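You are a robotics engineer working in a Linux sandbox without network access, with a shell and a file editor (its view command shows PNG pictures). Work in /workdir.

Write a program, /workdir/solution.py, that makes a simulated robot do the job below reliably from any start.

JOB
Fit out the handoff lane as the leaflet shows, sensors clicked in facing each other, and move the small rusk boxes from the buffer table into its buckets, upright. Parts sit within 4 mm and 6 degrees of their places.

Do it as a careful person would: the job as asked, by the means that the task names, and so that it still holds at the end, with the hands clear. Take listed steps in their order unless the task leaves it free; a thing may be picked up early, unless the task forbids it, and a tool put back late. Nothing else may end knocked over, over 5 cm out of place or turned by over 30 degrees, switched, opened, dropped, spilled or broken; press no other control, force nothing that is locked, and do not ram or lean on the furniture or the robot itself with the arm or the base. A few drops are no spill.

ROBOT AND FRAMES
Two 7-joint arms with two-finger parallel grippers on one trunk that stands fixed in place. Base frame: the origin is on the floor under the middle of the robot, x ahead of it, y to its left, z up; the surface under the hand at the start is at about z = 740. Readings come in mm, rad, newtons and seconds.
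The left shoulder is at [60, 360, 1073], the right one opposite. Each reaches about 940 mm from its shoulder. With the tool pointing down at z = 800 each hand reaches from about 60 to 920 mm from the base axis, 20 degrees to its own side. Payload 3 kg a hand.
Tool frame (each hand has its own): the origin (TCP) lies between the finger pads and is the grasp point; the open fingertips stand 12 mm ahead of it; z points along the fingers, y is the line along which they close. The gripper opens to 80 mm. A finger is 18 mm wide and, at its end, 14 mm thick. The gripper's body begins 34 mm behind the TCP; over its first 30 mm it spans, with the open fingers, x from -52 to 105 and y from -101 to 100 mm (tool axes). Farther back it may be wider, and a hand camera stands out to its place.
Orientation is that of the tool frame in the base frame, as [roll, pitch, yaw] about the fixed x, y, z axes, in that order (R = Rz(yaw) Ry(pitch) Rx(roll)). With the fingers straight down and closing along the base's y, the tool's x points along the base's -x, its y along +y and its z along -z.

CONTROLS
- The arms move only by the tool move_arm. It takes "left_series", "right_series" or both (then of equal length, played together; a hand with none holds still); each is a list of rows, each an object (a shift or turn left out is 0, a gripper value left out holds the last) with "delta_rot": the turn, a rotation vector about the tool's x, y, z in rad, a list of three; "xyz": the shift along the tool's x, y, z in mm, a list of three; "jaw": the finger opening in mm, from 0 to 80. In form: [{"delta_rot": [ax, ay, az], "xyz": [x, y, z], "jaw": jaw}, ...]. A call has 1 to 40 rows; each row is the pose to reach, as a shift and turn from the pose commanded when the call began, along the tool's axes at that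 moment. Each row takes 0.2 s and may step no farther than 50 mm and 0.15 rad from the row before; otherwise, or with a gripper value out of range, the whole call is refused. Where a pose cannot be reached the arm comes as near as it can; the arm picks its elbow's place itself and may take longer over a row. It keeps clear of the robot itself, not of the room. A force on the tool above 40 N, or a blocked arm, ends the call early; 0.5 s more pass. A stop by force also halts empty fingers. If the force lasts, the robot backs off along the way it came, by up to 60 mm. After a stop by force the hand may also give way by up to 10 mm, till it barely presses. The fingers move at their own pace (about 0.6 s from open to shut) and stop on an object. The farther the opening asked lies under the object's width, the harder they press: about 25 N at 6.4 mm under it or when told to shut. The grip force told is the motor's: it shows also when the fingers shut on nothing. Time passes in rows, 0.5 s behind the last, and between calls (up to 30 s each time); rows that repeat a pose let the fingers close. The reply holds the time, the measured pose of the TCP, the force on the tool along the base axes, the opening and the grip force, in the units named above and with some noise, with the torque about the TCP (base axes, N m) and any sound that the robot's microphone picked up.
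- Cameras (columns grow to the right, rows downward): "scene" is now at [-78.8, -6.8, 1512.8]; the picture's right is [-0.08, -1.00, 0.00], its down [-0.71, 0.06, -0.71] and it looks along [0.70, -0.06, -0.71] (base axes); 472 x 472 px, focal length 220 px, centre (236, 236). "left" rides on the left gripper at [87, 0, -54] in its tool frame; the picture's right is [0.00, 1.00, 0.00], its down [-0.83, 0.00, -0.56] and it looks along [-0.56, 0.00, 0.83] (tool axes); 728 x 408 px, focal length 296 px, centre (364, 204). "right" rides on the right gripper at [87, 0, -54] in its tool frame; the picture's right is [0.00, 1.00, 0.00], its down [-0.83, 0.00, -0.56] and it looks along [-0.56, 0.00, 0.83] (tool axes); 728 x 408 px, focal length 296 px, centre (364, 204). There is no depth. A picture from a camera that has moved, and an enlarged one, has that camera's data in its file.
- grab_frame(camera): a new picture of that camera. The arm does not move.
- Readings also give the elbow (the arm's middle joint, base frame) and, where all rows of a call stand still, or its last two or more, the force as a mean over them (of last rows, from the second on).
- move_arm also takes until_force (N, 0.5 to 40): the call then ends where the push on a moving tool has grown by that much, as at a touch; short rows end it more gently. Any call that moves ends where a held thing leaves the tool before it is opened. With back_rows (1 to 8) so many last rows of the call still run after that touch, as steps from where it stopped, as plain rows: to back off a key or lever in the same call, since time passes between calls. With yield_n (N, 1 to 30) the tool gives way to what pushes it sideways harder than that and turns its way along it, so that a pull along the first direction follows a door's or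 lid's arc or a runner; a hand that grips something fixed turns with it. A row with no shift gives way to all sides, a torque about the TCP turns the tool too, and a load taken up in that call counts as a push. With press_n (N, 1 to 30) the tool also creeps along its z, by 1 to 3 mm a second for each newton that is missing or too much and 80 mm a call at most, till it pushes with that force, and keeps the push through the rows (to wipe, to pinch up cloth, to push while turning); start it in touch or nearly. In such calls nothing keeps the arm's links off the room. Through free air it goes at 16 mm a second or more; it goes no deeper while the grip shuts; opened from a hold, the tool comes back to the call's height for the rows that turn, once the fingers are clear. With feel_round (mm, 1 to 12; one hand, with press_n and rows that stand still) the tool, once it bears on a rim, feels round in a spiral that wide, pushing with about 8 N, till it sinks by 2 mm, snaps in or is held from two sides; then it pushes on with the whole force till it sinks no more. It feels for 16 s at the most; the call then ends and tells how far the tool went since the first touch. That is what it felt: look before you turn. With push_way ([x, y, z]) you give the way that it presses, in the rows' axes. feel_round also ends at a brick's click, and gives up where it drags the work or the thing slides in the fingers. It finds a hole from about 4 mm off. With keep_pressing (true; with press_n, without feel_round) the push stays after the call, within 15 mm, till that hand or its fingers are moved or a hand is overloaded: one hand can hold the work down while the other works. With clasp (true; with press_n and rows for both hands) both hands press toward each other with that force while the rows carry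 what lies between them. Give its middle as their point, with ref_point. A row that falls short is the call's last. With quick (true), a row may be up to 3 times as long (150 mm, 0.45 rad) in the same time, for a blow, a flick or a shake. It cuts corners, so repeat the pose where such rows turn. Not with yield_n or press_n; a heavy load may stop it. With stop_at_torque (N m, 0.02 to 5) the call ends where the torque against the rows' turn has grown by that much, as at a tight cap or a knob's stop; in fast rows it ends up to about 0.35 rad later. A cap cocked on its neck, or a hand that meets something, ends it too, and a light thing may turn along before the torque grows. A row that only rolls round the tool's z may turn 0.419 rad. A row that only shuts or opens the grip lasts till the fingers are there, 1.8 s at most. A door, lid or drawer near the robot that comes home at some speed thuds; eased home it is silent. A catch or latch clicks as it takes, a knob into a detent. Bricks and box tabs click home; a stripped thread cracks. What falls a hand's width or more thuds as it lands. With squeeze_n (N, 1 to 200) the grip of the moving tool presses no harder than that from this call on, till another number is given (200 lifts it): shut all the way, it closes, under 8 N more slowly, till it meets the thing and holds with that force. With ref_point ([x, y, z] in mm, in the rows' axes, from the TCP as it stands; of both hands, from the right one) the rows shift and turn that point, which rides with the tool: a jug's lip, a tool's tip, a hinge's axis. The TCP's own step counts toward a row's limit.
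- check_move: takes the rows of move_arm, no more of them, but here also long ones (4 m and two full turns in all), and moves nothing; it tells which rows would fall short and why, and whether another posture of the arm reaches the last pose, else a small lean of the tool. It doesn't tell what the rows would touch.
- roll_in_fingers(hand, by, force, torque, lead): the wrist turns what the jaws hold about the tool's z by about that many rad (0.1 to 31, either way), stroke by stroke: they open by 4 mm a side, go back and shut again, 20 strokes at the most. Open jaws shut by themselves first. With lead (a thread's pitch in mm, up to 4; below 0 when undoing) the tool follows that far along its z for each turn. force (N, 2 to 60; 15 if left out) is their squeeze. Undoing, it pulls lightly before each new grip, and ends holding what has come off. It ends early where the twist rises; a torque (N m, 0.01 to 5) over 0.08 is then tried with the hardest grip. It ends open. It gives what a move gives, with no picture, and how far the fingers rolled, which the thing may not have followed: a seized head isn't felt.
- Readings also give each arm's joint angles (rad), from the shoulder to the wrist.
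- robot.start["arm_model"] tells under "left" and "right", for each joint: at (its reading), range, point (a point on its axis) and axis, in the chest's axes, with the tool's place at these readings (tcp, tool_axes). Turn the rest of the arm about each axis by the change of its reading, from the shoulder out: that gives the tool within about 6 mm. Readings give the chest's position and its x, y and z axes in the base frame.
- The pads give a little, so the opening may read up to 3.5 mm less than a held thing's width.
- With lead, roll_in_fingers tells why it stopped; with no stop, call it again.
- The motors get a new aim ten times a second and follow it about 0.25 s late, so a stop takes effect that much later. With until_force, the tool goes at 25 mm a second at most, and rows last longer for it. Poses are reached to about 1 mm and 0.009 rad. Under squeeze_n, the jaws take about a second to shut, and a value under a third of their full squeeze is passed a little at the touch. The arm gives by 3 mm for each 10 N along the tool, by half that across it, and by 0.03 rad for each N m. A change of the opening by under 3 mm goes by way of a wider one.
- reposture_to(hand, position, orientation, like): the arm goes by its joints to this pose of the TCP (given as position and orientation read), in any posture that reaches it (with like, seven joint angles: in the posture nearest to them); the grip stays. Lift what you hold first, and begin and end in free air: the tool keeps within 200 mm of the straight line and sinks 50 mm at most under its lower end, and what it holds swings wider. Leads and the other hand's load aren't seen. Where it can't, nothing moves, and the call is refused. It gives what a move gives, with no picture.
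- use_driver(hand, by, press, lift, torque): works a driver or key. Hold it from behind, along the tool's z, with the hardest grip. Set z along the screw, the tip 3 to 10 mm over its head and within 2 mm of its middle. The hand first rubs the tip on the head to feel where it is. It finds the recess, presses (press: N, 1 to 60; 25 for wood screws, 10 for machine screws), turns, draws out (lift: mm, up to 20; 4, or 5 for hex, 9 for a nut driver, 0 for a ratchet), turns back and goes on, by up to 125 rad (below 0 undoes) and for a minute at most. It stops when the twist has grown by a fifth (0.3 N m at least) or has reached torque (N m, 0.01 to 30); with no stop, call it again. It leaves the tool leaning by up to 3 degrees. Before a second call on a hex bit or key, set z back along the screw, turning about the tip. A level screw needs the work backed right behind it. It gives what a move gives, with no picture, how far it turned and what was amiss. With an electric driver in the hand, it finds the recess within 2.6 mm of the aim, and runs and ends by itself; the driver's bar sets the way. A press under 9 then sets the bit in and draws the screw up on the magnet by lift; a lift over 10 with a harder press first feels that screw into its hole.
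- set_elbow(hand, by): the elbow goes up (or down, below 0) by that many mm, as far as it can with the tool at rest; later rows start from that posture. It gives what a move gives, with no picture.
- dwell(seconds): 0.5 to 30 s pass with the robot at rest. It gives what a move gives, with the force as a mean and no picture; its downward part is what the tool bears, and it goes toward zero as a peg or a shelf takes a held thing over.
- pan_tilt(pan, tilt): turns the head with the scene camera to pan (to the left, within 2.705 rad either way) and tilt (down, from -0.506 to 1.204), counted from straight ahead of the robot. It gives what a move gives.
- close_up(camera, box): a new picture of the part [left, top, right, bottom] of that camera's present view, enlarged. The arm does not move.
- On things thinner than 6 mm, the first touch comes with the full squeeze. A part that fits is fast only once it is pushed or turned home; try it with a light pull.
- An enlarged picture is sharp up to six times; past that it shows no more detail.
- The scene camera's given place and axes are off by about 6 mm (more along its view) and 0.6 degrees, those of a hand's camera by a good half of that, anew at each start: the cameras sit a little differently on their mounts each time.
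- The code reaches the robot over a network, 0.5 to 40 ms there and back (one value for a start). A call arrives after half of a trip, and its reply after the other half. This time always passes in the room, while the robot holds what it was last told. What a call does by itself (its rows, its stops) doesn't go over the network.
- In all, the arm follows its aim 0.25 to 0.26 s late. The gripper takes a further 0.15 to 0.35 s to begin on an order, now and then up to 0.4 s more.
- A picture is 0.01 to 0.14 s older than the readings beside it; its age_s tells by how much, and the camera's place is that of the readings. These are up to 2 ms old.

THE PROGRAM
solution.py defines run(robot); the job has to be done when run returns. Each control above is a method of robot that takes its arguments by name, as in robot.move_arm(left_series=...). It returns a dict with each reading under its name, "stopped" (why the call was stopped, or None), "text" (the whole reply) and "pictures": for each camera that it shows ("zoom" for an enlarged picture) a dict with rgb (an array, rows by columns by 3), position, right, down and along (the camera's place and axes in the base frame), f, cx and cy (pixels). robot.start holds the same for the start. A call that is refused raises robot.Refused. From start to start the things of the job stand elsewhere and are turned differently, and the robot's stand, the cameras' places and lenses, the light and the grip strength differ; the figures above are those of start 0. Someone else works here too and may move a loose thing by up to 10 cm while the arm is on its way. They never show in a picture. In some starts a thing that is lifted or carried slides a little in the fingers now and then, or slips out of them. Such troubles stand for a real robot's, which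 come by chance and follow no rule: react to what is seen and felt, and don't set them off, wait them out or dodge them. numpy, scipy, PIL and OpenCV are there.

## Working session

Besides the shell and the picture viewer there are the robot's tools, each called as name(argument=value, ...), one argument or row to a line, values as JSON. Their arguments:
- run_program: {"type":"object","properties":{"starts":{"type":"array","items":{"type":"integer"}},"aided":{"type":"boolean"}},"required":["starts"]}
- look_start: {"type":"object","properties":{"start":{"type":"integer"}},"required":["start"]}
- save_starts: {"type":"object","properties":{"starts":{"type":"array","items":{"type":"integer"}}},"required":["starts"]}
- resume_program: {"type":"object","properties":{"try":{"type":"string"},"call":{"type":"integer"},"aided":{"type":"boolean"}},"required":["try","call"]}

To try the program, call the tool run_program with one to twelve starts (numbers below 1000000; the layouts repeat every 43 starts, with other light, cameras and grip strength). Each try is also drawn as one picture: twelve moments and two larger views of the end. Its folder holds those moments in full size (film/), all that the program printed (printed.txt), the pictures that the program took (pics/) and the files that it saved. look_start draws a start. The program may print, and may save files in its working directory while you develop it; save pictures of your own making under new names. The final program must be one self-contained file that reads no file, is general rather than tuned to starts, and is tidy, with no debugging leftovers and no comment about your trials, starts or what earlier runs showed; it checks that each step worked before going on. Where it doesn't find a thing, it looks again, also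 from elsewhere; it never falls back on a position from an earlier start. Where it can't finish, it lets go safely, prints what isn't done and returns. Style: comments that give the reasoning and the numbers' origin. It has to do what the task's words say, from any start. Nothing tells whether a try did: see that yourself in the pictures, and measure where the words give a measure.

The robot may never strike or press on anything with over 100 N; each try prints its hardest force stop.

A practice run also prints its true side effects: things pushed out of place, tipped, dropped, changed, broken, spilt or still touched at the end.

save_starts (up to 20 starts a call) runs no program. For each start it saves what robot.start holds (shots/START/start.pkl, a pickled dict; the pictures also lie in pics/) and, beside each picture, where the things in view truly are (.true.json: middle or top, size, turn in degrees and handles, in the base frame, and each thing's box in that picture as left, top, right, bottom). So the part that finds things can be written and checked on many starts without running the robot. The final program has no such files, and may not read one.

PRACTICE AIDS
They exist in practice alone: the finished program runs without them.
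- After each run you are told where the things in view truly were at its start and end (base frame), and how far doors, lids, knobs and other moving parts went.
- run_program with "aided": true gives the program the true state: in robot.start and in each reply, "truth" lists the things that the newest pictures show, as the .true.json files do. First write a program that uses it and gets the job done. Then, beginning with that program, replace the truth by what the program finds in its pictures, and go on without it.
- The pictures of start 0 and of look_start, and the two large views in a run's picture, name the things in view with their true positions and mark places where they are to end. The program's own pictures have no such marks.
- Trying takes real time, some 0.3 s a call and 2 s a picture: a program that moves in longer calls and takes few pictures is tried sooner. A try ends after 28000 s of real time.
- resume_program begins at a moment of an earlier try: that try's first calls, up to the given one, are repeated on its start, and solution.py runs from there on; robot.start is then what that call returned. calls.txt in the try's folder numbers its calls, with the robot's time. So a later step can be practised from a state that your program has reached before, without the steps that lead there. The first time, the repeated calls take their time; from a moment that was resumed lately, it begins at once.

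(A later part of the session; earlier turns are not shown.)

```bash
cd /workdir && cat src/c_vision.py src/d_arm.py
```

```text
# ----------------------------------------------------------------------------- vision

# Hue (middle and half width, degrees) and least saturation of the printed colours, wide
# enough for the cameras' colour casts and for faces in shade.
HUES = {"red": (2, 14, 0.5), "orange": (22, 11, 0.55), "yellow": (42, 12, 0.6),
        "green": (135, 25, 0.35), "blue": (221, 14, 0.45)}


class View:
    """A picture, its camera's pose, and the fingers that cover a part of it."""

    def __init__(self, picture, camera, cover=NOTHING):
        self.rgb = np.asarray(picture["rgb"], np.float32)
        self.focal = picture["f"]
        self.centre = np.array([picture["cx"], picture["cy"]]) - 0.5   # as a pixel's index
        self.size = np.array(self.rgb.shape[1::-1])
        self.camera, self.cover = camera, cover
        self.layers = {}

    @property
    def eye(self):
        return self.camera[:3, 3]

    def pixels(self, points, frame=None):
        """Where points fall in the picture; those behind the camera fall far outside it."""
        local = apply(inv(self.camera) if frame is None else frame, points)
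        depth = local[..., 2:]
        return np.where(depth > 10, local[..., :2] / np.maximum(depth, 10) * self.focal
                        + self.centre, -1e4)

    def inside(self, pixels, margin=3):
        return ((pixels > margin) & (pixels < self.size - 1 - margin)).all(-1)

    def shows(self, points, others=NOTHING):
        """Which points are in the picture and hidden neither by the fingers nor by `others`."""
        return (self.inside(self.pixels(points)) & ~self.cover.hide(self.eye, points, 1.0)
                & ~others.hide(self.eye, points, -0.4))

    def tones(self, blur):
        """The picture blurred by about so many pixels, and lifted so that the grain in dark
        places does not pass for contrast."""
        blur = 0.6 * 1.5 ** round(np.log(max(blur / 0.6, 1)) / np.log(1.5))
        if blur not in self.layers:
            self.layers[blur] = cv2.GaussianBlur(self.rgb, (0, 0), blur) + 25
        return self.layers[blur]

    def colour(self, name):
        """How much each pixel has this colour, from 0 to 1."""
        if name not in self.layers:
            smooth = cv2.GaussianBlur(self.rgb, (0, 0), 0.8) + 2
            hue, saturation, value = cv2.split(cv2.cvtColor(smooth, cv2.COLOR_RGB2HSV))
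            if name in HUES:
                middle, width, least = HUES[name]
                off = abs((hue - middle + 180) % 360 - 180)
                share = ramp(off, width + 3, width - 3) * ramp(saturation, least - 0.1, least)
            elif name == "belt":   # bluer than the steel that fills most of the picture
                blueness = np.log(smooth[..., 2] / smooth[..., 0])
                share = (ramp(blueness - np.median(blueness), 0.08, 0.2)
                         * ramp(saturation, 0.55, 0.45))
            elif name == "black":
                share = ramp(value, 75, 50)
            else:
                share = ramp(saturation, 0.45, 0.3) * ramp(value, 35, 55)
            self.layers[name] = share.astype(np.float32)
        return self.layers[name]

    def paint(self, colour, points):
        """How far a patch through these points has this colour, or "print", and its area in the
        picture, less the blurred border."""
        pixels = self.pixels(points).astype(np.float32)
        if len(pixels) < 9:
            return 0.0, 0.0
        narrow, wide = sorted(cv2.minAreaRect(pixels)[1])
        if colour == "print":   # bold print makes the tones vary by 0.25 to 0.7, plain card by 0.03
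            share = 3 * norm(np.log(sample(self.tones(0.6), pixels[None])[0]).std(0))
        else:
            share = sample(self.colour(colour), pixels[None]).mean()
        return share, wide * max(narrow - 2, 0)

    def clear(self):
        """1 where the picture shows the room, 0 where it shows the fingers."""
        if "clear" not in self.layers:
            mask = np.ones(self.rgb.shape[:2], np.float32)
            for corners in self.pixels(self.cover.corners()):
                cv2.fillConvexPoly(mask, cv2.convexHull(corners.astype(np.int32)), 0)
            self.layers["clear"] = cv2.erode(mask, np.ones((9, 9)), borderValue=0)
        return self.layers["clear"]

    def edginess(self, points, directions):
        """How well edges through these points and along these directions show, up to 1."""
        if "edges" not in self.layers:
            self.layers["edges"] = edge_field(self.tones(0.6), 1.3) * self.clear()[..., None]
        pixels = self.pixels(points)
        u, v = np.moveaxis(unit(self.pixels(points + directions) - pixels), -1, 0)
        field = sample(self.layers["edges"], pixels)
        return np.maximum(field[..., 0] * (v * v - u * u) - field[..., 1] * 2 * u * v, 0)

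    def segments(self, channel):
        """The straight edges in one colour channel, as the lines of sight to their two ends."""
        grey = cv2.normalize(np.log(self.tones(0.6)[..., channel]), None, 0, 255, cv2.NORM_MINMAX, cv2.CV_8U)
        ends = cv2.createLineSegmentDetector().detect(grey)[0].reshape(-1, 2, 2)
        ends = ends[(norm(ends[:, 0] - ends[:, 1], axis=1) > 10) & sample(self.clear(), ends).any(1)]
        rays = np.dstack([(ends - self.centre) / self.focal, np.ones(ends.shape[:2])])
        return rays @ self.camera[:3, :3].T


def sample(layer, pixels, how=cv2.INTER_LINEAR):
    """A layer's values at a 2-D array of pixels; OpenCV takes under 32767 rows at a time."""
    return np.concatenate([
        cv2.remap(layer, rows.astype(np.float32), None, how, borderMode=cv2.BORDER_REPLICATE)
        for rows in np.array_split(pixels, len(pixels) // 32000 + 1)])


def edge_field(tones, blur):
    """The edges in a picture as vectors of twice their normal's angle, so that texture averages
    to nothing. All that are clearly steeper than the grain (0.015 a pixel) have length 1."""
    gx, gy = (cv2.Sobel(np.log(tones + 1), -1, *order, scale=1 / 8) for order in ((1, 0), (0, 1)))
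    along, skew, power = (cv2.GaussianBlur(layer.mean(2), (0, 0), blur)
                          for layer in (gx * gx - gy * gy, 2 * gx * gy, gx * gx + gy * gy))
    return np.dstack([along, skew]) / (power[..., None] + 0.015 ** 2)


def rectangles(views, area, height, size, colour, cell=2.0, count=12):
    """Likely places of a level rectangle at this height, best first, as (score, pose).

    Every view is laid onto that plane, where only edges that really lie in it coincide.
    """
    margin = max(size) / 2 + 4 * cell
    xs, ys = (np.arange(low - margin, high + margin, cell / 2) for low, high in (area[:2], area[2:]))
    plane = np.dstack([*np.meshgrid(xs, ys), np.full((len(ys), len(xs)), height)])
    total = np.zeros(plane.shape[:2] + (4,), np.float32)
    for view in views:
        pixels = view.pixels(plane)
        layers = np.dstack([edge_field(sample(view.tones(0.6), pixels), 1.2),
                            sample(view.colour(colour), pixels), np.ones(plane.shape[:2])])
        total += layers * sample(view.clear(), pixels)[..., None]
    maps = (total[..., :3] / np.maximum(total[..., 3:], 1))[::2, ::2]

    long, short = (max(2, round(side / cell)) for side in size)
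    half = int(norm(maps.shape[:2]) / 2)
    middle = (np.array(maps.shape[1::-1]) - 1) / 2
    found = []
    for angle in np.linspace(0, np.pi, int(np.clip(1.5 * max(long, short), 24, 90)), False):
        turn = pose(turn=Z * angle)[:2, :2]
        warp = np.c_[turn, middle - turn @ (half, half)]
        turned = cv2.warpAffine(maps, warp, (2 * half, 2 * half),
                                flags=cv2.INTER_LINEAR | cv2.WARP_INVERSE_MAP)
        across = turned[..., 0] * float(np.cos(2 * angle)) + turned[..., 1] * float(np.sin(2 * angle))
        ends, flanks = cv2.blur(across, (1, short | 1)), cv2.blur(-across, (long | 1, 1))
        sides = [np.roll(layer, way * round(side / cell / 2), axis)
                 for layer, side, axis in ((ends, size[0], 1), (flanks, size[1], 0)) for way in (1, -1)]
        filled = cv2.blur(turned[..., 2], (long | 1, short | 1))
        score = (sum(sides) + np.minimum.reduce(sides)) / 5 * np.minimum(filled / 0.6, 1)
        for row, col in np.argwhere((score > 0.2) & (score == cv2.dilate(score, np.ones((7, 7))))):
            x, y = warp @ (col, row, 1) * cell + (xs[0], ys[0])
            if area[0] < x < area[1] and area[2] < y < area[3]:
                found.append((float(score[row, col]), x, y, angle))
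    best = []
    for score, x, y, angle in sorted(found, reverse=True):
        if len(best) < count and all(norm(at[:2, 3] - (x, y)) > min(size) / 2 for _, at in best):
            best.append((score, pose((x, y, height), Z * angle)))
    return best


def strange_edges(views, known, count=400):
    """Straight edges over the bench that belong to nothing known, as pairs of ends, best first.

    Any two segments in two views span an edge; the other views tell which of these are real.
    Every colour here stands out against steel in the red or the blue channel.
    """
    edges = []
    for channel in (0, 2):
        seen = [(view.eye, view.segments(channel)) for view in views]
        for (eye, rays), (other_eye, other_rays) in itertools.permutations(seen, 2):
            normals, other_normals = (unit(np.cross(r[:, 0], r[:, 1])) for r in (rays, other_rays))
            i, j = np.nonzero(abs(normals @ other_normals.T) < 0.99)   # flatter cuts are unsure
            depths = (other_normals[j] @ (other_eye - eye))[:, None] / dot(rays[i], other_normals[j, None])
            ends = eye + rays[i] * depths[..., None]
            # Seen from the other camera, the edge's middle must lie between that segment's ends.
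            sides = np.cross(other_rays[j], (ends.mean(1) - other_eye)[:, None])
            edges.append(ends[(dot(sides[:, 0], sides[:, 1]) < 0)
                              & ((ends[..., 2] > BENCH + 3) & (ends[..., 2] < BELT + 170)).all(1)])
    edges = np.vstack(edges)
    along = edges[:, 1] - edges[:, 0]
    points = edges[:, :1] + np.linspace(0.1, 0.9, 8)[:, None] * along[:, None]
    support = np.mean([view.edginess(points, unit(along)[:, None]) for view in views], axis=(0, 2))
    order = np.argsort(-support * np.minimum(norm(along, axis=1), 50) ** 0.25)[:10 * count]
    gaps = POINT.gaps_at(pose(points[order, ::3]), known, 5)
    return edges[order[(gaps.min(1) > -3) & (gaps.max(1) > 4)][:count]]


def tumbled(kind, views, edges, known, count=6):
    """Likely poses of a part that lies any way up, best first; they tell only how its core lies.

    Each edge is tried as each edge of the core, from either end and rolled in steps of 15
    degrees. The best of those poses are then shaken into better ones.
    """
    halves = kind.core.halves[0]
    outlines = outline(np.c_[-halves, halves].ravel(), max(halves) / 4)
    outward = np.sign(outlines[:, 0]) * (1 - abs(outlines[:, 1]))

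    def scores(poses):
        points, along = apply(poses, outlines[:, 0]), outlines[:, 1] @ poses[:, :3, :3].swapaxes(1, 2)
        inside = apply(poses, CORNERS * halves * 0.6)
        edginess = paint = 0.0
        for view in views:
            eyes = (view.eye - poses[:, None, :3, 3]) @ poses[:, :3, :3]
            facing = ((eyes - outlines[:, 0]) * outward > 0).any(2)
            edginess += (view.edginess(points, along) * facing).sum(1) / (facing.sum(1) + 1)
            paint += sample(view.colour(kind.colour), view.pixels(inside)).mean(1)
        return edginess * paint

    def best(poses, count):
        rated = np.concatenate([scores(poses[k:k + 4000]) for k in range(0, len(poses), 4000)])
        poses = poses[np.argsort(-rated)[:20 * count]]
        return poses[Solids(pose(), halves - 3).gaps_at(poses, known, 1) > -1][:count]

    edges = np.vstack([edges, edges[:, ::-1]])
    along = edges[:, 1] - edges[:, 0]
    frames = pose(edges[:, 0], np.outer(np.arctan2(along[:, 1], along[:, 0]), Z)) @ pose(
        turn=np.outer(-np.arcsin(unit(along)[:, 2]), Y))
    rolls = pose(turn=np.outer(np.radians(np.arange(0, 360, 15)), X))
    poses = []
    for order in itertools.permutations(range(3)):
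        lay = pose(halves[list(order)])
        lay[:3, :3] = np.eye(3)[list(order)]
        lay[:3, :3] *= np.linalg.det(lay)
        fitting = abs(norm(along, axis=1) / halves[order[0]] - 1.3) < 0.9   # 20 to 110 % of that edge
        poses.append((frames[fitting, None] @ rolls @ lay).reshape(-1, 4, 4))
    poses = best(np.vstack(poses), 200) if sum(map(len, poses)) else []
    random, found = np.random.default_rng(0), []
    while len(poses) and len(found) < count:
        near = norm(poses[:, :3, 3] - poses[0, :3, 3], axis=1) < 0.25 * max(halves)
        group, poses = poses[near][:10], poses[~near]
        for shift in (3, 2, 1.5, 1):
            shakes = pose(random.normal(0, shift, (60, 3)), random.normal(0, shift, (60, 3)) / norm(halves - np.diag(halves), axis=1))
            group = best(np.vstack([group, (group[:, None] @ shakes).reshape(-1, 4, 4)]), 10)
        found.append(group[0] @ pose(-kind.middle))
    return found


def crossings(view, pixels, normals, reach, keep=5):
    """The strongest edges that cross each normal within `reach` pixels of its point: their
    offsets along it and their weights, from 0 to 1."""
    step = max(0.5, reach / 30)
    offsets = step * np.arange(-int(reach / step) - 5, int(reach / step) + 6)
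    lines = pixels[:, None] + offsets[:, None] * normals[:, None]
    sideways = normals[:, None, ::-1] * (1, -1) * max(1.2, step)
    profile = sum(sample(view.tones(step), lines + k * sideways, cv2.INTER_CUBIC) for k in (-1, 0, 1))
    slope = norm(profile[:, 2:] - profile[:, :-2], axis=2)
    before, here, after = slope[:, :-2], slope[:, 1:-1], slope[:, 2:]
    contrast = norm((profile[:, 3:-1] - profile[:, 1:-3]) / profile[:, 2:-2], axis=2)
    weights = contrast ** 2 / (contrast ** 2 + 0.05 ** 2) * ((here >= before) & (here > after))
    summits = offsets[2:-2] + step * (before - after) / np.minimum(2 * (before - 2 * here + after), -1e-6)
    best = np.argsort(-weights, axis=1)[:, :keep]
    return np.take_along_axis(summits, best, 1), np.take_along_axis(weights, best, 1)


def align(views, edges, frames, guess, spread):
    """Finds the unknowns that lay a model's edges onto those in the pictures.

    edges: for each view, the samples that it shows
    frames(unknowns): for each view, the model's pose in the camera's frame
    spread: how far each unknown may be from the guess (one standard deviation)
    Returns the unknowns and, for each sample, how well it is borne out (0 to 1).

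    Each sample has several candidate edges, so the search is by sampling (cross-entropy),
    which is not caught by print or by the second edge of a thin wall; least squares on the
    edges that it settled on gives the last tenths of a millimetre.
    """
    def project(unknowns, shift=0.0):
        return [view.pixels(samples[:, 0] + shift * samples[:, 1], frame)
                for view, samples, frame in zip(views, edges, frames(unknowns))]
< truncated lines 276-287 >
... view, samples, frame in zip(views, edges, frames(guess))])
    reaches = np.split(2.5 * norm(slopes, axis=1) + 3 * finest, np.cumsum([len(e) for e in edges]))
    marks, weights = map(np.vstack, zip(*(
        crossings(view, at, normal, np.percentile(reach, 80))
        for view, at, normal, reach in zip(views, pixels, normals, reaches))))

    random = np.random.default_rng(0)
    mean, scatter = np.zeros(len(spread)), np.eye(len(spread))
    some = random.permutation(len(slopes))[:400]
    for _ in range(12):
        wobble = np.sqrt(dot(slopes @ scatter, slopes))
        if np.all(wobble < finest):
            break
        tries = random.multivariate_normal(mean, scatter, 400)
        misses = (((tries @ slopes[some].T)[..., None] - marks[some])
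                  / np.hypot(finest, wobble / 3)[some, None]).astype(np.float32)
        scores = (weights[some] / (1 + misses * misses)).max(2).mean(1) - 0.002 * dot(tries, tries)
        best = tries[np.argsort(-scores)[:20]]
        mean, scatter = best.mean(0), 0.25 * scatter + np.cov(best.T)
    for widen in (2, 2, 1.5, 1.5, 1, 1, 1):
        fits = agreement(slopes @ mean, finest * widen)
        chosen = np.take_along_axis(marks, fits.argmax(1)[:, None], 1)[:, 0]
        # Neighbouring samples share their errors, so some ten of them count as one.
        trust = slopes.T * fits.max(1) ** 2 / finest ** 2 / 10
        mean = np.linalg.solve(trust @ slopes + np.eye(len(mean)), trust @ chosen)
    return guess + mean * spread, agreement(slopes @ mean, finest * 1.5).max(1)


# evidence: how well the pose is borne out, from 0 to 1. weight: how much it explains, which
# tells the better one of two readings of the same thing.
Fit = namedtuple("Fit", "pose evidence weight")
PAINTED = 0.6   # the share of its colour that a patch shows at least; the rest is print and marks


def fit(kind, guess, views, spread, others, pivot=None, scale=1.0):
    """Fits a part to these views.

    `spread` holds the three shifts and three turns by which the guess may be off, along
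    and about the axes of `pivot` (if left out: the lane's axes at the part's middle).
    `scale` tells how far the part is squeezed along each of its axes.
    """
    pivot = pose(apply(guess, kind.middle)) if pivot is None else pivot

    def placed(change):
        return pivot @ pose(change[:3], change[3:]) @ inv(pivot) @ guess

    def shown(view, points):
        at = placed(change)
        return view.shows(apply(at, points), others + kind.solids.moved(at))

    change = np.zeros(6)
    for narrowing in (1, 0.25):
        sights = [(view, kind.edges_from(apply(inv(placed(change)), view.eye), shown(view, kind.edges[:, 0])))
                  for view in views]
        sights = [(view, edges * scale) for view, edges in sights if len(edges) > 12]
        if not sights:
            return Fit(guess, 0.0, 0.0)
        views, edges = zip(*sights)
        change, agreement = align(
            views, edges, lambda change: [inv(view.camera) @ placed(change) for view in views],
            change, narrowing * np.array(spread, float))
    paints = []
    for colour, patches in kind.paint.items():
        seen = [view.paint(colour, apply(placed(change), points[shown(view, points)]))
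                for view in views for points in patches]
        shares, areas = zip(*seen, (PAINTED, 30))   # a patch that hardly shows has no say
        paints.append(np.average(shares, weights=areas) / PAINTED)
    # Chance alone bears an edge out to about 0.3.
    return Fit(placed(change), agreement.mean() * min(1, *paints), np.sum(agreement - 0.3) * np.prod(paints))


# ------------------------------------------------------------------------------- arms

DOWN = pose(turn=Y * np.pi)   # fingers down, closing along y, the camera on the near side
# Link lengths, from robot.start["arm_model"]: shoulder to elbow, elbow to wrist, the wrist's
# offset from the tool's axis and its distance behind the TCP; and the angle by which the
# forearm's axis points below the line from elbow to wrist.
UPPER_ARM, FOREARM, WRIST_OFFSET, WRIST_BACK, FOREARM_KINK = 326.6, 392.8, 88.0, 207.0, 0.212
ROW_SHIFT, ROW_TURN = 45.0, 0.135   # a tenth under what one row may step
LINK = Solids(pose(), (55, 55, 55))   # holds a piece of the forearm
SHUT = 1.5   # empty fingers read 0.3 at most, the thinnest wall 3
AIM_SHIFT, AIM_TURN = 1.0, np.radians(0.5)   # the arm takes its aim in such steps, along the base axes


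class Trouble(Exception):
    """A step did not work; the text says how."""


def aimed(position, heading=0.0, pitch=0.0):
    """A tool pose with this heading; a pitch above 0 swings the fingers back from it."""
    return pose(position, np.multiply.outer(heading, Z)) @ DOWN @ pose(
        turn=np.multiply.outer(pitch, Y))


def lean_of(tools):
    """The angle between the fingers and straight down."""
    return np.arccos(np.clip(-tools[..., 2, 2], -1, 1))


class Arm:
    """One arm with its hand camera. `readings` is the latest reply, shared by both arms."""

    def __init__(self, robot, side, readings):
        self.robot, self.side, self.readings = robot, side, readings
        model = robot.start["arm_model"][side]
        self.shoulder = np.add(robot.start["chest position"], model["point"][0])
        low, high = model["range"][6]
        self.mid_roll = (low + high) / 2 * (1 if side == "left" else -1)   # mirrored joints
        self.max_roll = (high - low) / 2
        # The idle hand waits high up beside its shoulder, and the other arm keeps out of there.
        self.waiting = aimed(self.shoulder + (370, 130 * np.sign(self.shoulder[1]), -10))
        self.others_room = Solids(pose(self.waiting[:3, 3] * (1, -1, 1) + 150 * Z), (130, 150, 200))
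        self.lane = pose()      # the lane's frame in this arm's readings
        self.mount = CAMERA     # the camera in the tool frame
        self.load = None        # the part that it holds
        self.held_at = 0.0      # the opening at which it gripped that part

    @property
    def tool(self):
        turn = Rotation.from_euler("xyz", self.readings[self.side + "_orientation"])
        return inv(self.lane) @ pose(self.readings[self.side + "_position"], turn.as_rotvec())

    @property
    def jaw(self):
        return self.readings[self.side + "_grip_width"]

    @property
    def force(self):
        return np.array(self.readings[self.side + "_contact_force"]) @ self.lane[:3, :3]

    @property
    def twist(self):
        """The upper arm's turn about its own axis; it is 0 while the elbow is upright."""
        return abs(self.readings[self.side + "_joint angles"][2])

    def body(self, jaw=0.0):
        """The hand, at least so wide open, and its load, in the tool frame."""
        load = self.load.kind.solids.moved(self.load.in_hand) if self.load else NOTHING
        return hand(max(jaw, self.jaw)) + load

    def posture(self, tools):
        """Spare reach, wrist bend, wrist roll and points on the forearm (in the base frame) at
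        these poses, with the elbow upright.

        The wrist lies off the tool's axis on the forearm's side, and the forearm's direction
        follows from the wrist's place; a few rounds settle the two.
        """
        tools = self.lane @ tools
        along = tools[..., :3, 2]
        flange = tools[..., :3, 3] - WRIST_BACK * along - self.shoulder
        outward = forearm = unit(flange * (1, 1, 0))
        for _ in range(5):
            offset = unit(forearm - dot(forearm, along)[..., None] * along)
            wrist = flange - WRIST_OFFSET * offset
            span = norm(wrist, axis=-1)
            cosine = (span ** 2 + FOREARM ** 2 - UPPER_ARM ** 2) / (2 * span * FOREARM)
            dip = np.arccos(np.clip(cosine, -1, 1)) + FOREARM_KINK - np.arcsin(wrist[..., 2] / span)
            forearm = unit(wrist * (1, 1, 0)) * np.cos(dip)[..., None] - Z * np.sin(dip)[..., None]
        bend = np.arccos(dot(forearm, along)) * (dot(offset, outward) > 0.2)
        ahead = -tools[..., :3, 0]
        roll = np.arctan2(dot(np.cross(ahead, offset), along), dot(offset, ahead))
        spare = np.minimum(UPPER_ARM + FOREARM - span, span - 230)   # 230: the elbow's stop
        links = self.shoulder + wrist - np.multiply.outer((0, 100, 200), forearm)
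        return spare, bend, wrapped(roll, self.mid_roll), links

    def strain(self, tools, ease=1.0):
        """A cost for each pose: infinite near the end of reach, a straight wrist or the
        wrist's stops, and growing toward them; infinite too where the forearm would come near
        the machine or the other hand. A smaller `ease` narrows those margins."""
        spare, bend, roll, links = self.posture(tools)
        room = LINK.gaps_at(pose(links), MACHINE.moved(self.lane) + self.others_room).min(0)
        slack = self.max_roll - abs(roll - self.mid_roll)
        cost = ramp(spare, 30, 0) + ramp(bend, 0.7, 0.3) + ramp(slack, 0.6, 0.2) + abs(roll) / 20
        margin = np.minimum.reduce([spare / 6, bend / 0.35, slack / 0.25, room / 15])
        return np.where(margin > ease, cost, np.inf)

    def coordinates(self, tool):
        """Position, heading and lean, with the heading counted the way the wrist can turn."""
        turn = tool @ inv(DOWN)
        heading = np.arctan2(turn[1, 0] - turn[0, 1], turn[0, 0] + turn[1, 1])
        lean = turn_of(pose(turn=-Z * heading) @ turn)
        outward = tool[:3, 3] - apply(inv(self.lane), self.shoulder)
        expected = np.arctan2(outward[1], outward[0]) + self.posture(tool)[2]
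        return np.r_[tool[:3, 3], wrapped(heading, expected), lean[:2]]

    def path(self, start, end, step=ROW_SHIFT):
        """Rows from one pose to another, with a soft start and stop.

        Heading and lean change apart, so a part that is upright at both ends stays so.
        """
        start, end = self.coordinates(start), self.coordinates(end)
        way = end - start
        count = int(np.ceil(max(norm(way[:3]) / step, (abs(way[3]) + norm(way[4:])) / ROW_TURN)))
        steps = np.r_[0.3, 0.7, np.ones(count - 2), 0.7, 0.3] if count > 1 else np.ones(2)
        rows = start + np.outer(np.cumsum(steps) / steps.sum(), way)
        leans = np.c_[rows[:, 4:], np.zeros(len(rows))]
        return pose(rows[:, :3], np.outer(rows[:, 3], Z)) @ pose(turn=leans) @ DOWN

    def raise_elbow(self):
        self.readings.update(self.robot.set_elbow(hand=self.side, by=150))

    def unwind(self):
        """Goes by the joints to the same tool pose in a posture like that at the start."""
        where = {key: self.readings[self.side + "_" + key] for key in ("position", "orientation")}
        like = self.robot.start[self.side + "_joint angles"]
        self.readings.update(self.robot.reposture_to(hand=self.side, like=like, **where))

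    def play(self, tools, jaw=None, **options):
        """Moves through these poses; tells whether it got to the last one without a stop.

        The rows count from the measured pose, so each call takes out the last one's error.
        """
        for first in range(0, len(tools), 40):
            start, stretch = self.tool, np.array(tools[first:first + 40])
            rows = [{"xyz": step[:3, 3].tolist(), "delta_rot": turn_of(step).tolist()}
                    for step in inv(start) @ stretch]
            if jaw is not None:
                rows[0]["jaw"] = float(np.clip(jaw, 0, 80))
            self.readings.update(self.robot.move_arm(**{self.side + "_series": rows}, **options))
            if self.load and self.jaw < SHUT:
                # The fingers take a while to shut, so it fell some way back along the path.
                part, back = self.load, (start - self.tool)[:3, 3]
                part.pose = pose(unit(back) * min(norm(back) / 2, 100)) @ self.tool @ part.in_hand
                self.load, part.in_hand, part.lost = None, None, True
                raise Trouble("the %s has slipped out" % part.kind.name)
            if self.readings["stopped"] or norm((self.tool - stretch[-1])[:3, 3]) > 10:
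                return False
        return True

    def move(self, tool, jaw=None, settle=0):
        """Moves to a pose, and rests there for `settle` rows: the wrist creeps for a moment."""
        if not self.play([*self.path(self.tool, tool), *[tool] * settle], jaw):
            raise Trouble("the %s arm fell short (%s)" % (self.side, self.readings["stopped"]))

    def grip(self, jaw, **options):
        """Opens or shuts the fingers on the spot; such a row lasts till they are there."""
        self.play([self.tool], jaw, **options)

    def shift(self, legs, step, force):
        """Goes straight by a vector, or by several in turn, in rows of `step`, until a push of
        `force` at most."""
        legs = np.atleast_2d(legs)
        counts = np.ceil(norm(legs, axis=1) / step).astype(int)
        rows = np.repeat(legs / np.maximum(counts, 1)[:, None], counts, axis=0)
        return self.play(pose(rows.cumsum(0)) @ self.tool, until_force=force)

    def press(self, force, **options):
        """Presses straight down with this force."""
        tool = self.tool
        self.play([tool] * 6, press_n=force, push_way=(-tool[2, :3]).tolist(), **options)

    def trim(self, tool, point):
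        """Corrects the pose by whole steps of the aim, so that this point of the tool frame
        comes as near as it can to where `tool` puts it. Finer corrections only dither."""
        def whole(error, step):
            return np.fix(error / step + 0.4 * np.sign(error)) * step

        for _ in range(3):
            now, wanted = self.lane @ self.tool, self.lane @ tool
            turn = whole(turn_of(wanted @ inv(now)), AIM_TURN)
            turned = pose(now[:3, 3], turn) @ pose(-now[:3, 3]) @ now
            shift = whole(apply(wanted, point) - apply(turned, point), AIM_SHIFT)
            if not turn.any() and not shift[:2].any():
                break
            self.play([inv(self.lane) @ pose(shift) @ turned] * 3)

    def view(self, points=None):
        """A picture from the hand camera, enlarged about these points if any are given."""
        tool = self.tool
        camera = tool @ self.mount
        if points is None:
            picture = self.robot.grab_frame(camera=self.side)["pictures"][self.side]
        else:
            lens = View(self.robot.start["pictures"][self.side], camera)
            pixels = np.clip(lens.pixels(points), 0, lens.size)
            # A sixth of the picture is the most that stays sharp; the rest is margin.
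            half = lens.size / 2 * np.clip(((np.ptp(pixels, axis=0) + 30) / lens.size).max(), 0.2, 1)
            middle = np.clip((pixels.min(0) + pixels.max(0)) / 2, half, lens.size - half)
            box = np.round(np.r_[middle - half, middle + half]).astype(int).tolist()
            picture = self.robot.close_up(camera=self.side, box=box)["pictures"]["zoom"]
        return View(picture, camera, fingers(self.jaw).moved(tool))
```

```bash
cd /workdir && cat src/e_cell.py src/f_survey.py
```

```text
# ------------------------------------------------------------ getting about and looking

TRAVEL_GAP = 14.0     # kept from everything while travelling; the arm tracks to about 3 mm
CAMERA_TILT = 0.597   # between the hand camera's axis and the fingers
# Someone may have moved any loose part, so the hands travel above the tallest that can be
# there; while one is unaccounted for, above a box standing in a bucket.
LOOSE_ROOM = Solids.spanning((*BENCH_AREA, 0, BENCH + 63), (*BUFFER_AREA, 0, BELT + 75))
LOST_ROOM = Solids.spanning((*BENCH_AREA, 0, BELT + 85))


def clear_height(body, at, obstacles, gap, least=0.0):
    """By how much a body must be raised from a pose to pass so far over what stands on the
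    bench. The machine and the leaflet, which end above 1005, are passed by the side."""
    heights = least + np.arange(0, 240, 2.0)
    clear = body.gaps_at(raised(at, heights), obstacles.ending(0, 1005), gap + 1) > gap
    return heights[clear.argmax()]


class Part:
    def __init__(self, kind):
        self.kind = kind
        # Where it was last known to be; at first, the middle of where such parts are laid out.
        self.pose = pose((0, 320 if kind in BOXES.values() else -320, BENCH))
        self.lost = True
        self.in_hand = None   # its pose in the tool frame while it is held
        self.place = None     # the place that it fills
        self.tried = []       # the tool poses with which it was reached for

    @property
    def solids(self):
        return self.kind.solids.moved(self.pose)

    @property
    def middle(self):
        return apply(self.pose, self.kind.middle)

    @property
    def loose(self):
        return not self.lost and not self.place and self.in_hand is None


class Cell:
    """The two arms and what is known of the bench: moving without touching, and looking."""

    def __init__(self, robot):
        self.robot = robot
        readings = dict(robot.start)
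        self.left, self.right = self.arms = [Arm(robot, side, readings) for side in ("left", "right")]
        self.parts = []
        self.parked = set()
        self.searches = 0
        # Until the leaflet is measured, all the room behind the loose parts counts as taken.
        self.stand = Solids.spanning((0, 200, -300, 450, 0, 312)).moved(pose((190, -533, BENCH)) @ SHEET)

    def known(self, *but):
        """The fixtures and all parts that lie in known places."""
        return sum((part.solids for part in self.parts
                    if part not in but and not part.lost and part.in_hand is None), FIXTURES + self.stand)

    def obstacles(self):
        unsure = not self.parts or any(part.lost for part in self.parts)
        return self.known() + (LOST_ROOM if unsure else LOOSE_ROOM)

    def hover(self, body, tool, least=0.0):
        """The lowest pose above this one, by `least` or more, from which a body can travel."""
        return raised(tool, clear_height(body, tool, self.obstacles(), TRAVEL_GAP, least))

    def route(self, arm, goal, body):
        """Waypoints of a free way to a tool pose, or None; low ways come first."""
        def via(tool, back, upright):
            """The pose drawn back by this share of the way to the lane's end; if it is to be
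            upright too, it is turned a part of the way from the wrist's stops."""
            tool = pose(X * back * min(0, -120 - tool[0, 3])) @ tool
            return aimed(tool[:3, 3], 0.6 * arm.coordinates(tool)[3]) if upright else tool

        def free(waypoints):
            tools = np.vstack([start[None]] + [arm.path(a, b, 12) for a, b in
                                               zip([start] + waypoints, waypoints)])
            if np.isinf(arm.strain(tools[1:], ease=0.4)).any():
                return False
            # The ends may be tighter than TRAVEL_GAP; the gap must open on leaving them.
            gaps = body.gaps_at(tools, obstacles, TRAVEL_GAP)
            steps = norm(np.diff(tools[:, :2, 3], axis=0), axis=1) + 100 * norm(
                np.diff(tools[:, :3, 0], axis=0), axis=1)
            opening = 0.15 * np.r_[0, np.cumsum(steps)]
            need = np.minimum(gaps[0] + opening, gaps[-1] + opening[-1] - opening)
            return np.all(gaps > np.minimum(need, TRAVEL_GAP) - 1)

        start, obstacles = self.hover(body, arm.tool), self.obstacles()
        rise = [start] if start[2, 3] > arm.tool[2, 3] + 3 else []
        if free([goal]):
            return rise + [goal]
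        detours = (0, False), (1, False), (1, True), (0.3, True), (0, True)
        for detour, lift in itertools.product(detours, (0, 20, 45, 75, 110, 160)):
            height = max(start[2, 3], goal[2, 3]) + lift
            up, over = (raised(tool, height - tool[2, 3]) for tool in (start, goal))
            waypoints = [up, via(up, *detour), via(over, *detour), over, goal]
            waypoints = [b for a, b in zip([start] + waypoints, waypoints) if abs(a - b).max() > 1e-3]
            if waypoints and free(waypoints):
                return rise * (waypoints[0] is not up) + waypoints
        return None

    def steer(self, arm, goal, jaw=None):
        """Takes a hand, with what it holds, round the obstacles to a pose."""
        waypoints = self.route(arm, goal, arm.body(jaw or 0))
        if waypoints is None:
            raise Trouble("no free way for the %s hand" % arm.side)
        for waypoint in waypoints:
            arm.move(waypoint, jaw, settle=2 * (waypoint is waypoints[-1]))

    def park(self, arm):
        if arm not in self.parked:
            self.steer(arm, inv(arm.lane) @ arm.waiting)
            self.parked.add(arm)

    def travel(self, arm, goal, jaw=None):
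        """Takes a hand to a pose, after the other one has made way.

        Left to itself the elbow drifts aside, and the shoulder may then flip over and run into
        its stop. So the elbow is put upright first; a flip is undone where there is room to swing.
        """
        self.park(self.left if arm is self.right else self.right)
        if 0.5 < arm.twist < np.pi / 2:
            arm.raise_elbow()
        if arm.twist > 1.2:
            self.park(arm)
            arm.unwind()
        self.parked.discard(arm)
        self.steer(arm, goal, jaw)

    def look(self, target, distance, heading=0.0, slope=0.3, arms=None):
        """Brings a camera to look at the target, as near as can be to the wished distance,
        heading and slope (from straight down). Returns its arm."""
        turns, slopes, scales = np.array(list(itertools.product(
            np.linspace(-2, 2, 17), np.linspace(0, 0.75, 6), (1, 1.25, 1.6, 2.2)))).T
        tools = aimed(target, heading + turns, CAMERA_TILT - slope - slopes)
        tools[:, :3, 3] -= tools[:, :3, :3] @ CAMERA[:3, 3]
        tools[:, :3, 3] -= (tools @ CAMERA)[:, :3, 2] * distance * scales[:, None]
        costs = abs(turns) + 2 * slopes + 2 * (scales - 1)
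        costs[hand(80).gaps_at(tools, self.obstacles()) < 20] = np.inf
        arms = arms or self.arms
        costs = np.array([costs + arm.strain(tools, ease=1.5) + (arm in self.parked) for arm in arms])
        if np.isinf(costs.min()):
            raise Trouble("no camera can get a view")
        which, index = np.unravel_index(costs.argmin(), costs.shape)
        self.travel(arms[which], tools[index], jaw=80)
        return arms[which]


# ------------------------------------------------- the lane, the leaflet and the parts

# How well a fit must be borne out: real parts give 0.43 to 0.76, look-alikes up to 0.31.
EVIDENT = 0.37
# How far a resting part may be from a guess at it: shifts, then turns.
RESTING = (2.0, 2.0, 0.7, 0.004, 0.004, 0.04)
TUMBLED = (1.5, 1.5, 1.5, 0.03, 0.03, 0.03)
FLOORS = ((BENCH_AREA, BENCH), (BUFFER_AREA, BELT), (HOLDER_AREA, HOLDER_FLOOR))
# A search round makes out small parts to some 130 mm from its middle; these cover the bench.
SEARCH_SPOTS = list(itertools.product((-330, -140, 50), range(-540, 541, 180)))


def find_lane(cell):
    """Places the lane to about 20 mm, from its blue-grey belt in the head camera."""
    picture = cell.robot.start["pictures"]["scene"]
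    for pan, tilt in ((0, 0.8), (0.3, 0.65), (-0.3, 0.9), (0, 0.6)):
        camera = pose(picture["position"])
        camera[:3, :3] = np.transpose([picture[axis] for axis in ("right", "down", "along")])
        for score, at in rectangles([View(picture, camera)], (400, 1000, -400, 400), BELT,
                                    (310, 138), "belt", 8, 1):
            if score > 0.4:   # the belt gives 0.5 to 0.8
                for arm in cell.arms:
                    arm.lane = pose((*at[:2, 3], 0), Z * wrapped(2 * turn_of(at)[2]) / 2)
                return
        for arm in cell.arms:   # up and aside, in case a hand hides the belt
            arm.move(arm.waiting)
        cell.robot.pan_tilt(pan=pan, tilt=tilt)
        picture = cell.robot.grab_frame(camera="scene")["pictures"]["scene"]
    raise Trouble("the lane is not in sight")


def find_sockets(cell, arm):
    """Places the lane to about 3 mm, from the two black socket holes in a hand camera."""
    for distance, heading in ((280, 0), (240, 0.4), (330, -0.4)):
        view = cell.look((-40, 0, BELT), distance, heading, arms=[arm]).view()
        holes = [at[:3, 3] for x, y in SOCKETS for score, at in rectangles(
            [view], (x - 40, x + 40, y - 40, y + 40), SOCKET_Z, (17, 10.8), "black", 1, 1) if score > 0.6]
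        if len(holes) == 2 and abs(norm(holes[0] - holes[1]) - 2 * SOCKET_Y) < 15:
            dx, dy, _ = holes[0] - holes[1]
            arm.lane = (arm.lane @ pose(np.mean(holes, 0), Z * np.arctan2(-dx, dy))
                        @ pose((-SOCKET_X, 0, -SOCKET_Z)))
            return
    raise Trouble("the %s camera does not find the sockets" % arm.side)


def calibrate(cell, arm):
    """Measures the lane's pose and the camera's mount together, to some 0.2 mm.

    The parts have only about 0.5 mm of play, while the mount is off by several. Views of the
    sockets from three sides tell the one from the other; views of each socket in turn, with
    the hand held alike, fix the lane's turn.
    """
    side = np.sign(arm.shoulder[1])
    near, far = ((SOCKET_X, way * SOCKET_Y, SOCKET_Z) for way in (side, -side))
    wide, enlarged = [], []
    for sockets, distance, heading, slope in (
            ([near, far], 180, 0, 0.3), ([far], 180, 0, 0.9), ([near], 180, 0, 0.9),
            ([near], 150, 1.2 * side, 0.5), ([near], 150, -1.5 * side, 0.5), ([far], 150, -1.5 * side, 0.5)):
        cell.look(np.mean(sockets, 0), distance, heading, slope, [arm])
        wide.append((arm.view(), arm.tool))
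        enlarged += [(arm.view(CORNERS * (20, 20, 0) + socket), arm.tool) for socket in sockets]

    def frames(change):
        lane, mount = pose(change[:3], Z * change[3]), arm.mount @ pose(change[4:7], change[7:])
        return [inv(tool @ mount) @ lane for tool in tools]

    change = np.zeros(10)
    spread = np.array([4, 4, 0.3, 0.02, 4, 4, 5, 0.008, 0.008, 0.008])
    for narrowing, shots, model in ((1, wide, LANE_EDGES), (0.3, wide + enlarged, LANE_EDGES),
                                    (0.2, enlarged, SOCKET_EDGES)):
        views, tools = zip(*shots)
        for view, frame in zip(views, frames(change)):
            view.camera = inv(frame)
        edges = [model[view.shows(model[:, 0], FIXTURES)] for view in views]
        views, tools, edges = zip(*(shot for shot in zip(views, tools, edges) if len(shot[2]) > 5))
        change, agreement = align(views, edges, frames, change, narrowing * spread)
    if agreement.mean() < 0.55:   # a true fit gives about 0.7
        raise Trouble("the %s camera's views of the lane do not agree" % arm.side)
    arm.lane = arm.lane @ pose(change[:3], Z * change[3])
    arm.mount = arm.mount @ pose(change[4:7], change[7:])


def find_leaflet(view):
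    """The leaflet's pose, or None: first by the colours of its plan, then by its ruling."""
    boxes = sum(view.colour(colour) for colour in BOXES)
    lightness = view.rgb.min(2)
    paper = ramp(lightness / np.percentile(lightness, 95), 0.5, 0.7)
    x, y, turn = np.reshape(np.meshgrid(
        np.arange(150, 340, 4), np.arange(-700, -380, 2), np.arange(-0.2, 0.21, 0.04)), (3, -1))
    tries = pose(np.c_[x, y, np.full(len(x), BENCH)], np.outer(turn, Z))
    scores = 1.0
    for layer, points in ((boxes, on_plan(ROWS, (-50, -30, 0, 30, 50))),
                          (1 - boxes, on_plan((78, 0, -78), (-BOX_PITCH, 0, BOX_PITCH))),
                          (view.colour("green"), on_plan(range(-120, 121, 30), (RAIL_Y, -RAIL_Y))),
                          (paper, on_plan(range(-60, 121, 30), (125, -125)))):
        pixels = np.clip(view.pixels(apply(tries, points)).round(), 0, view.size - 1).astype(int)
        scores = scores * (layer * view.clear())[pixels[..., 1], pixels[..., 0]].mean(1)
    if scores.max() < 0.4:   # the plan gives about 0.8, the other panels under 0.15
        return None

    def placed(change):
        return tries[scores.argmax()] @ pose((*change[:2], 0), Z * change[2])

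    change = np.zeros(3)
    for narrowing in (1, 0.25):
        edges = SHEET_EDGES[view.shows(apply(placed(change) @ SHEET, SHEET_EDGES[:, 0]), FIXTURES)]
        change, _ = align([view], [edges], lambda change: [inv(view.camera) @ placed(change) @ SHEET],
                          change, narrowing * np.array([4, 3, 0.05]))
    return placed(change)


def read_leaflet(cell):
    """The boxes' colours, row by row from the machine end and from left to right, and the
    sensors from left to right, as the leaflet's plan shows them."""
    def share(colour, x, y):
        points = apply(leaflet, on_plan(x + np.linspace(-10, 10, 5), y + np.linspace(-8, 8, 5)))
        return sample(view.colour(colour), view.pixels(points)[None]).mean()

    for y, distance, heading in ((-400, 330, 0), (-500, 380, 0), (-450, 330, -0.4), (-330, 400, 0)):
        arm = cell.look((305, y, 860), distance, heading, 0.9, [cell.right])
        leaflet = find_leaflet(arm.view())
        if leaflet is None:
            continue
        view = arm.view(apply(leaflet, on_plan((-160, 160), (-150, 150))))
        shares = np.array([[[share(colour, x, y) for colour in BOXES]
                            for y in (BOX_PITCH, 0, -BOX_PITCH)] for x in ROWS])
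        orange = [share("orange", *socket) for socket in SOCKETS]
        if shares.max(2).min() > 0.6 and np.ptp(orange) > 0.25:
            cell.stand = STAND.moved(leaflet)
            pattern = [[list(BOXES.values())[index] for index in row] for row in shares.argmax(2)]
            return pattern, (EYE, REFLECTOR) if orange[1] > orange[0] else (REFLECTOR, EYE)
    raise Trouble("the leaflet cannot be read")


def within(point, area):
    return area[0] < point[0] < area[1] and area[2] < point[1] < area[3]


def is_free(cell, kind, at):
    """Whether a part could be there without cutting into anything known."""
    return kind.solids.gaps_at(at, cell.known(), 1) > -4


def upright_fits(cell, kind, views, area):
    """Fits of a kind to each rectangle in the area that could be its top or a mark on its top."""
    fits = []
    for (bounds, floor), (colour, span) in itertools.product(FLOORS, kind.patches):
        span = np.reshape(span, (3, 2))
        size, top = np.ptp(span[:2], axis=1), np.r_[span[:2].mean(1), span[2, 1]]
        common = np.c_[np.maximum(area[::2], bounds[::2]), np.minimum(area[1::2], bounds[1::2])]
        if colour == "print" or min(size) < 5 or np.any(np.diff(common) < 1):
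            continue
        for _, at in rectangles(views, common.ravel(), floor + top[2], size, colour, count=8):
            for turn in (0, np.pi) if len(kind.twins) == 1 else (0,):
                guess = at @ pose(turn=Z * turn) @ pose(-top)
                if is_free(cell, kind, guess):
                    fits.append(fit(kind, guess, views, RESTING, cell.known()))
    return fits


def fits_any_way(cell, kind, guesses, views, *but):
    """Fits to these guesses at how a part's core lies, with each end of it as the top."""
    return [fit(kind, guess @ flip, views, TUMBLED, cell.known(*but)) for guess in guesses for flip in kind.flips]


def adopt(cell, kind, fits):
    """Takes the best of these fits for lost parts of that kind, and returns those parts."""
    found = []
    for at, evidence, _ in sorted(fits, key=lambda found: -found.weight):
        wanted = [part for part in cell.parts if part.lost and part.kind is kind]
        if wanted and evidence > EVIDENT and is_free(cell, kind, at):
            found.append(min(wanted, key=lambda part: norm(part.middle - at[:3, 3])))
            found[-1].pose, found[-1].lost = at, False
    return found


def lost_kinds(cell):
    return list(dict.fromkeys(part.kind for part in cell.parts if part.lost))


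def examine(cell, part):
    """Looks at a part closely, from two sides a quarter turn apart: from afar a sensor's front
    and back look alike, and a tilt is unsure."""
    corners = part.solids.corners().reshape(-1, 3)
    views = [cell.look(part.middle, 220, heading, 0.5).view(corners) for heading in (-0.8, 0.8)]
    best = max(fits_any_way(cell, part.kind, [part.pose], views, part), key=lambda found: found.weight)
    part.pose, part.lost = best.pose, best.evidence < EVIDENT


def review(cell, views, parts):
    """Measures anew those of these parts that the views show well. One that is no longer there
    counts as lost, and one that has left its place as loose."""
    for part in parts:
        if part.lost:
            continue
        others, points = cell.known(part), apply(part.pose, part.kind.paint[part.kind.colour][0])
        showing = [view for view in views if view.shows(points, others)[
            ~part.solids.hide(view.eye, points, -0.4)].mean() > (0.35 if part.place else 0.5)]
        if showing:
            at, evidence, _ = fit(part.kind, part.pose, showing, RESTING, others)
            if evidence < EVIDENT:
                part.lost, part.place = True, None
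            elif not (part.place and part.place.holds(at)):
                part.pose, part.place = at, None


def map_parts(cell):
    """Finds the lane's parts on the bench beside it and the boxes on the buffer table."""
    for kinds, area, spots in (
            ((BUCKET, RAIL, EYE, REFLECTOR), (-330, 260, -660, 30),
             ((80, -230, 0), (100, -480, 0), (-180, -470, 0), (-200, -150, 0))),
            (BOXES.values(), BUFFER_AREA, ((-80, 320, 0), (80, 320, 0), (0, 320, -1.5)))):
        views = [cell.look((x, y, 800), 270, heading).view() for x, y, heading in spots]
        for part in [part for kind in kinds for part in adopt(cell, kind, upright_fits(cell, kind, views, area))]:
            if part.kind in (EYE, REFLECTOR):
                examine(cell, part)


def search_round(cell, x, y, twist):
    """Looks round a point, from five sides, for parts that were moved or have fallen.

    What has fallen may hide other parts or may have knocked them over, so the search comes
    both before and after the check of those.
    """
    def pick_out():
        for kind in lost_kinds(cell):
            fits = [fit(kind, part.pose, views, 2 * np.array(RESTING), cell.known())
                    for part in cell.parts if part.lost and part.kind is kind]
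            fits += upright_fits(cell, kind, views, area)
            guesses = tumbled(kind, views, strange_edges(views, cell.known()), cell.known())
            yield from adopt(cell, kind, fits + fits_any_way(cell, kind, guesses, views))

    area = (x - 200, x + 200, y - 200, y + 200)
    views = [cell.look((x, y, 800), 270, heading + twist, slope).view()
             for heading, slope in ((0, 0), (-0.5, 0.5), (-1.6, 0.4), (0.5, 0.5), (1.6, 0.4))]
    found = list(pick_out())
    others = [part for part in cell.parts if not part.lost and part not in found and within(part.middle, area)]
    review(cell, views, others)
    if any(part.lost for part in others):
        found += pick_out()
    for part in found:
        examine(cell, part)


def search(cell):
    """Looks for lost parts, first where they were last and then ever farther away."""
    cell.searches += 1
    twist = 0.4 * np.sin(2 * cell.searches)   # a repeated search looks from other sides
    visited = []
    while any(part.lost for part in cell.parts):
        last = [part.middle[:2] for part in cell.parts if part.lost]
        spots = [spot for spot in last + sorted(SEARCH_SPOTS, key=lambda spot: norm(spot - last[0]))
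                 if all(norm(np.subtract(spot, other)) > 70 for other in visited)]
        if not spots:
            return
        visited.append(spots[0])
        search_round(cell, *spots[0], twist)
```

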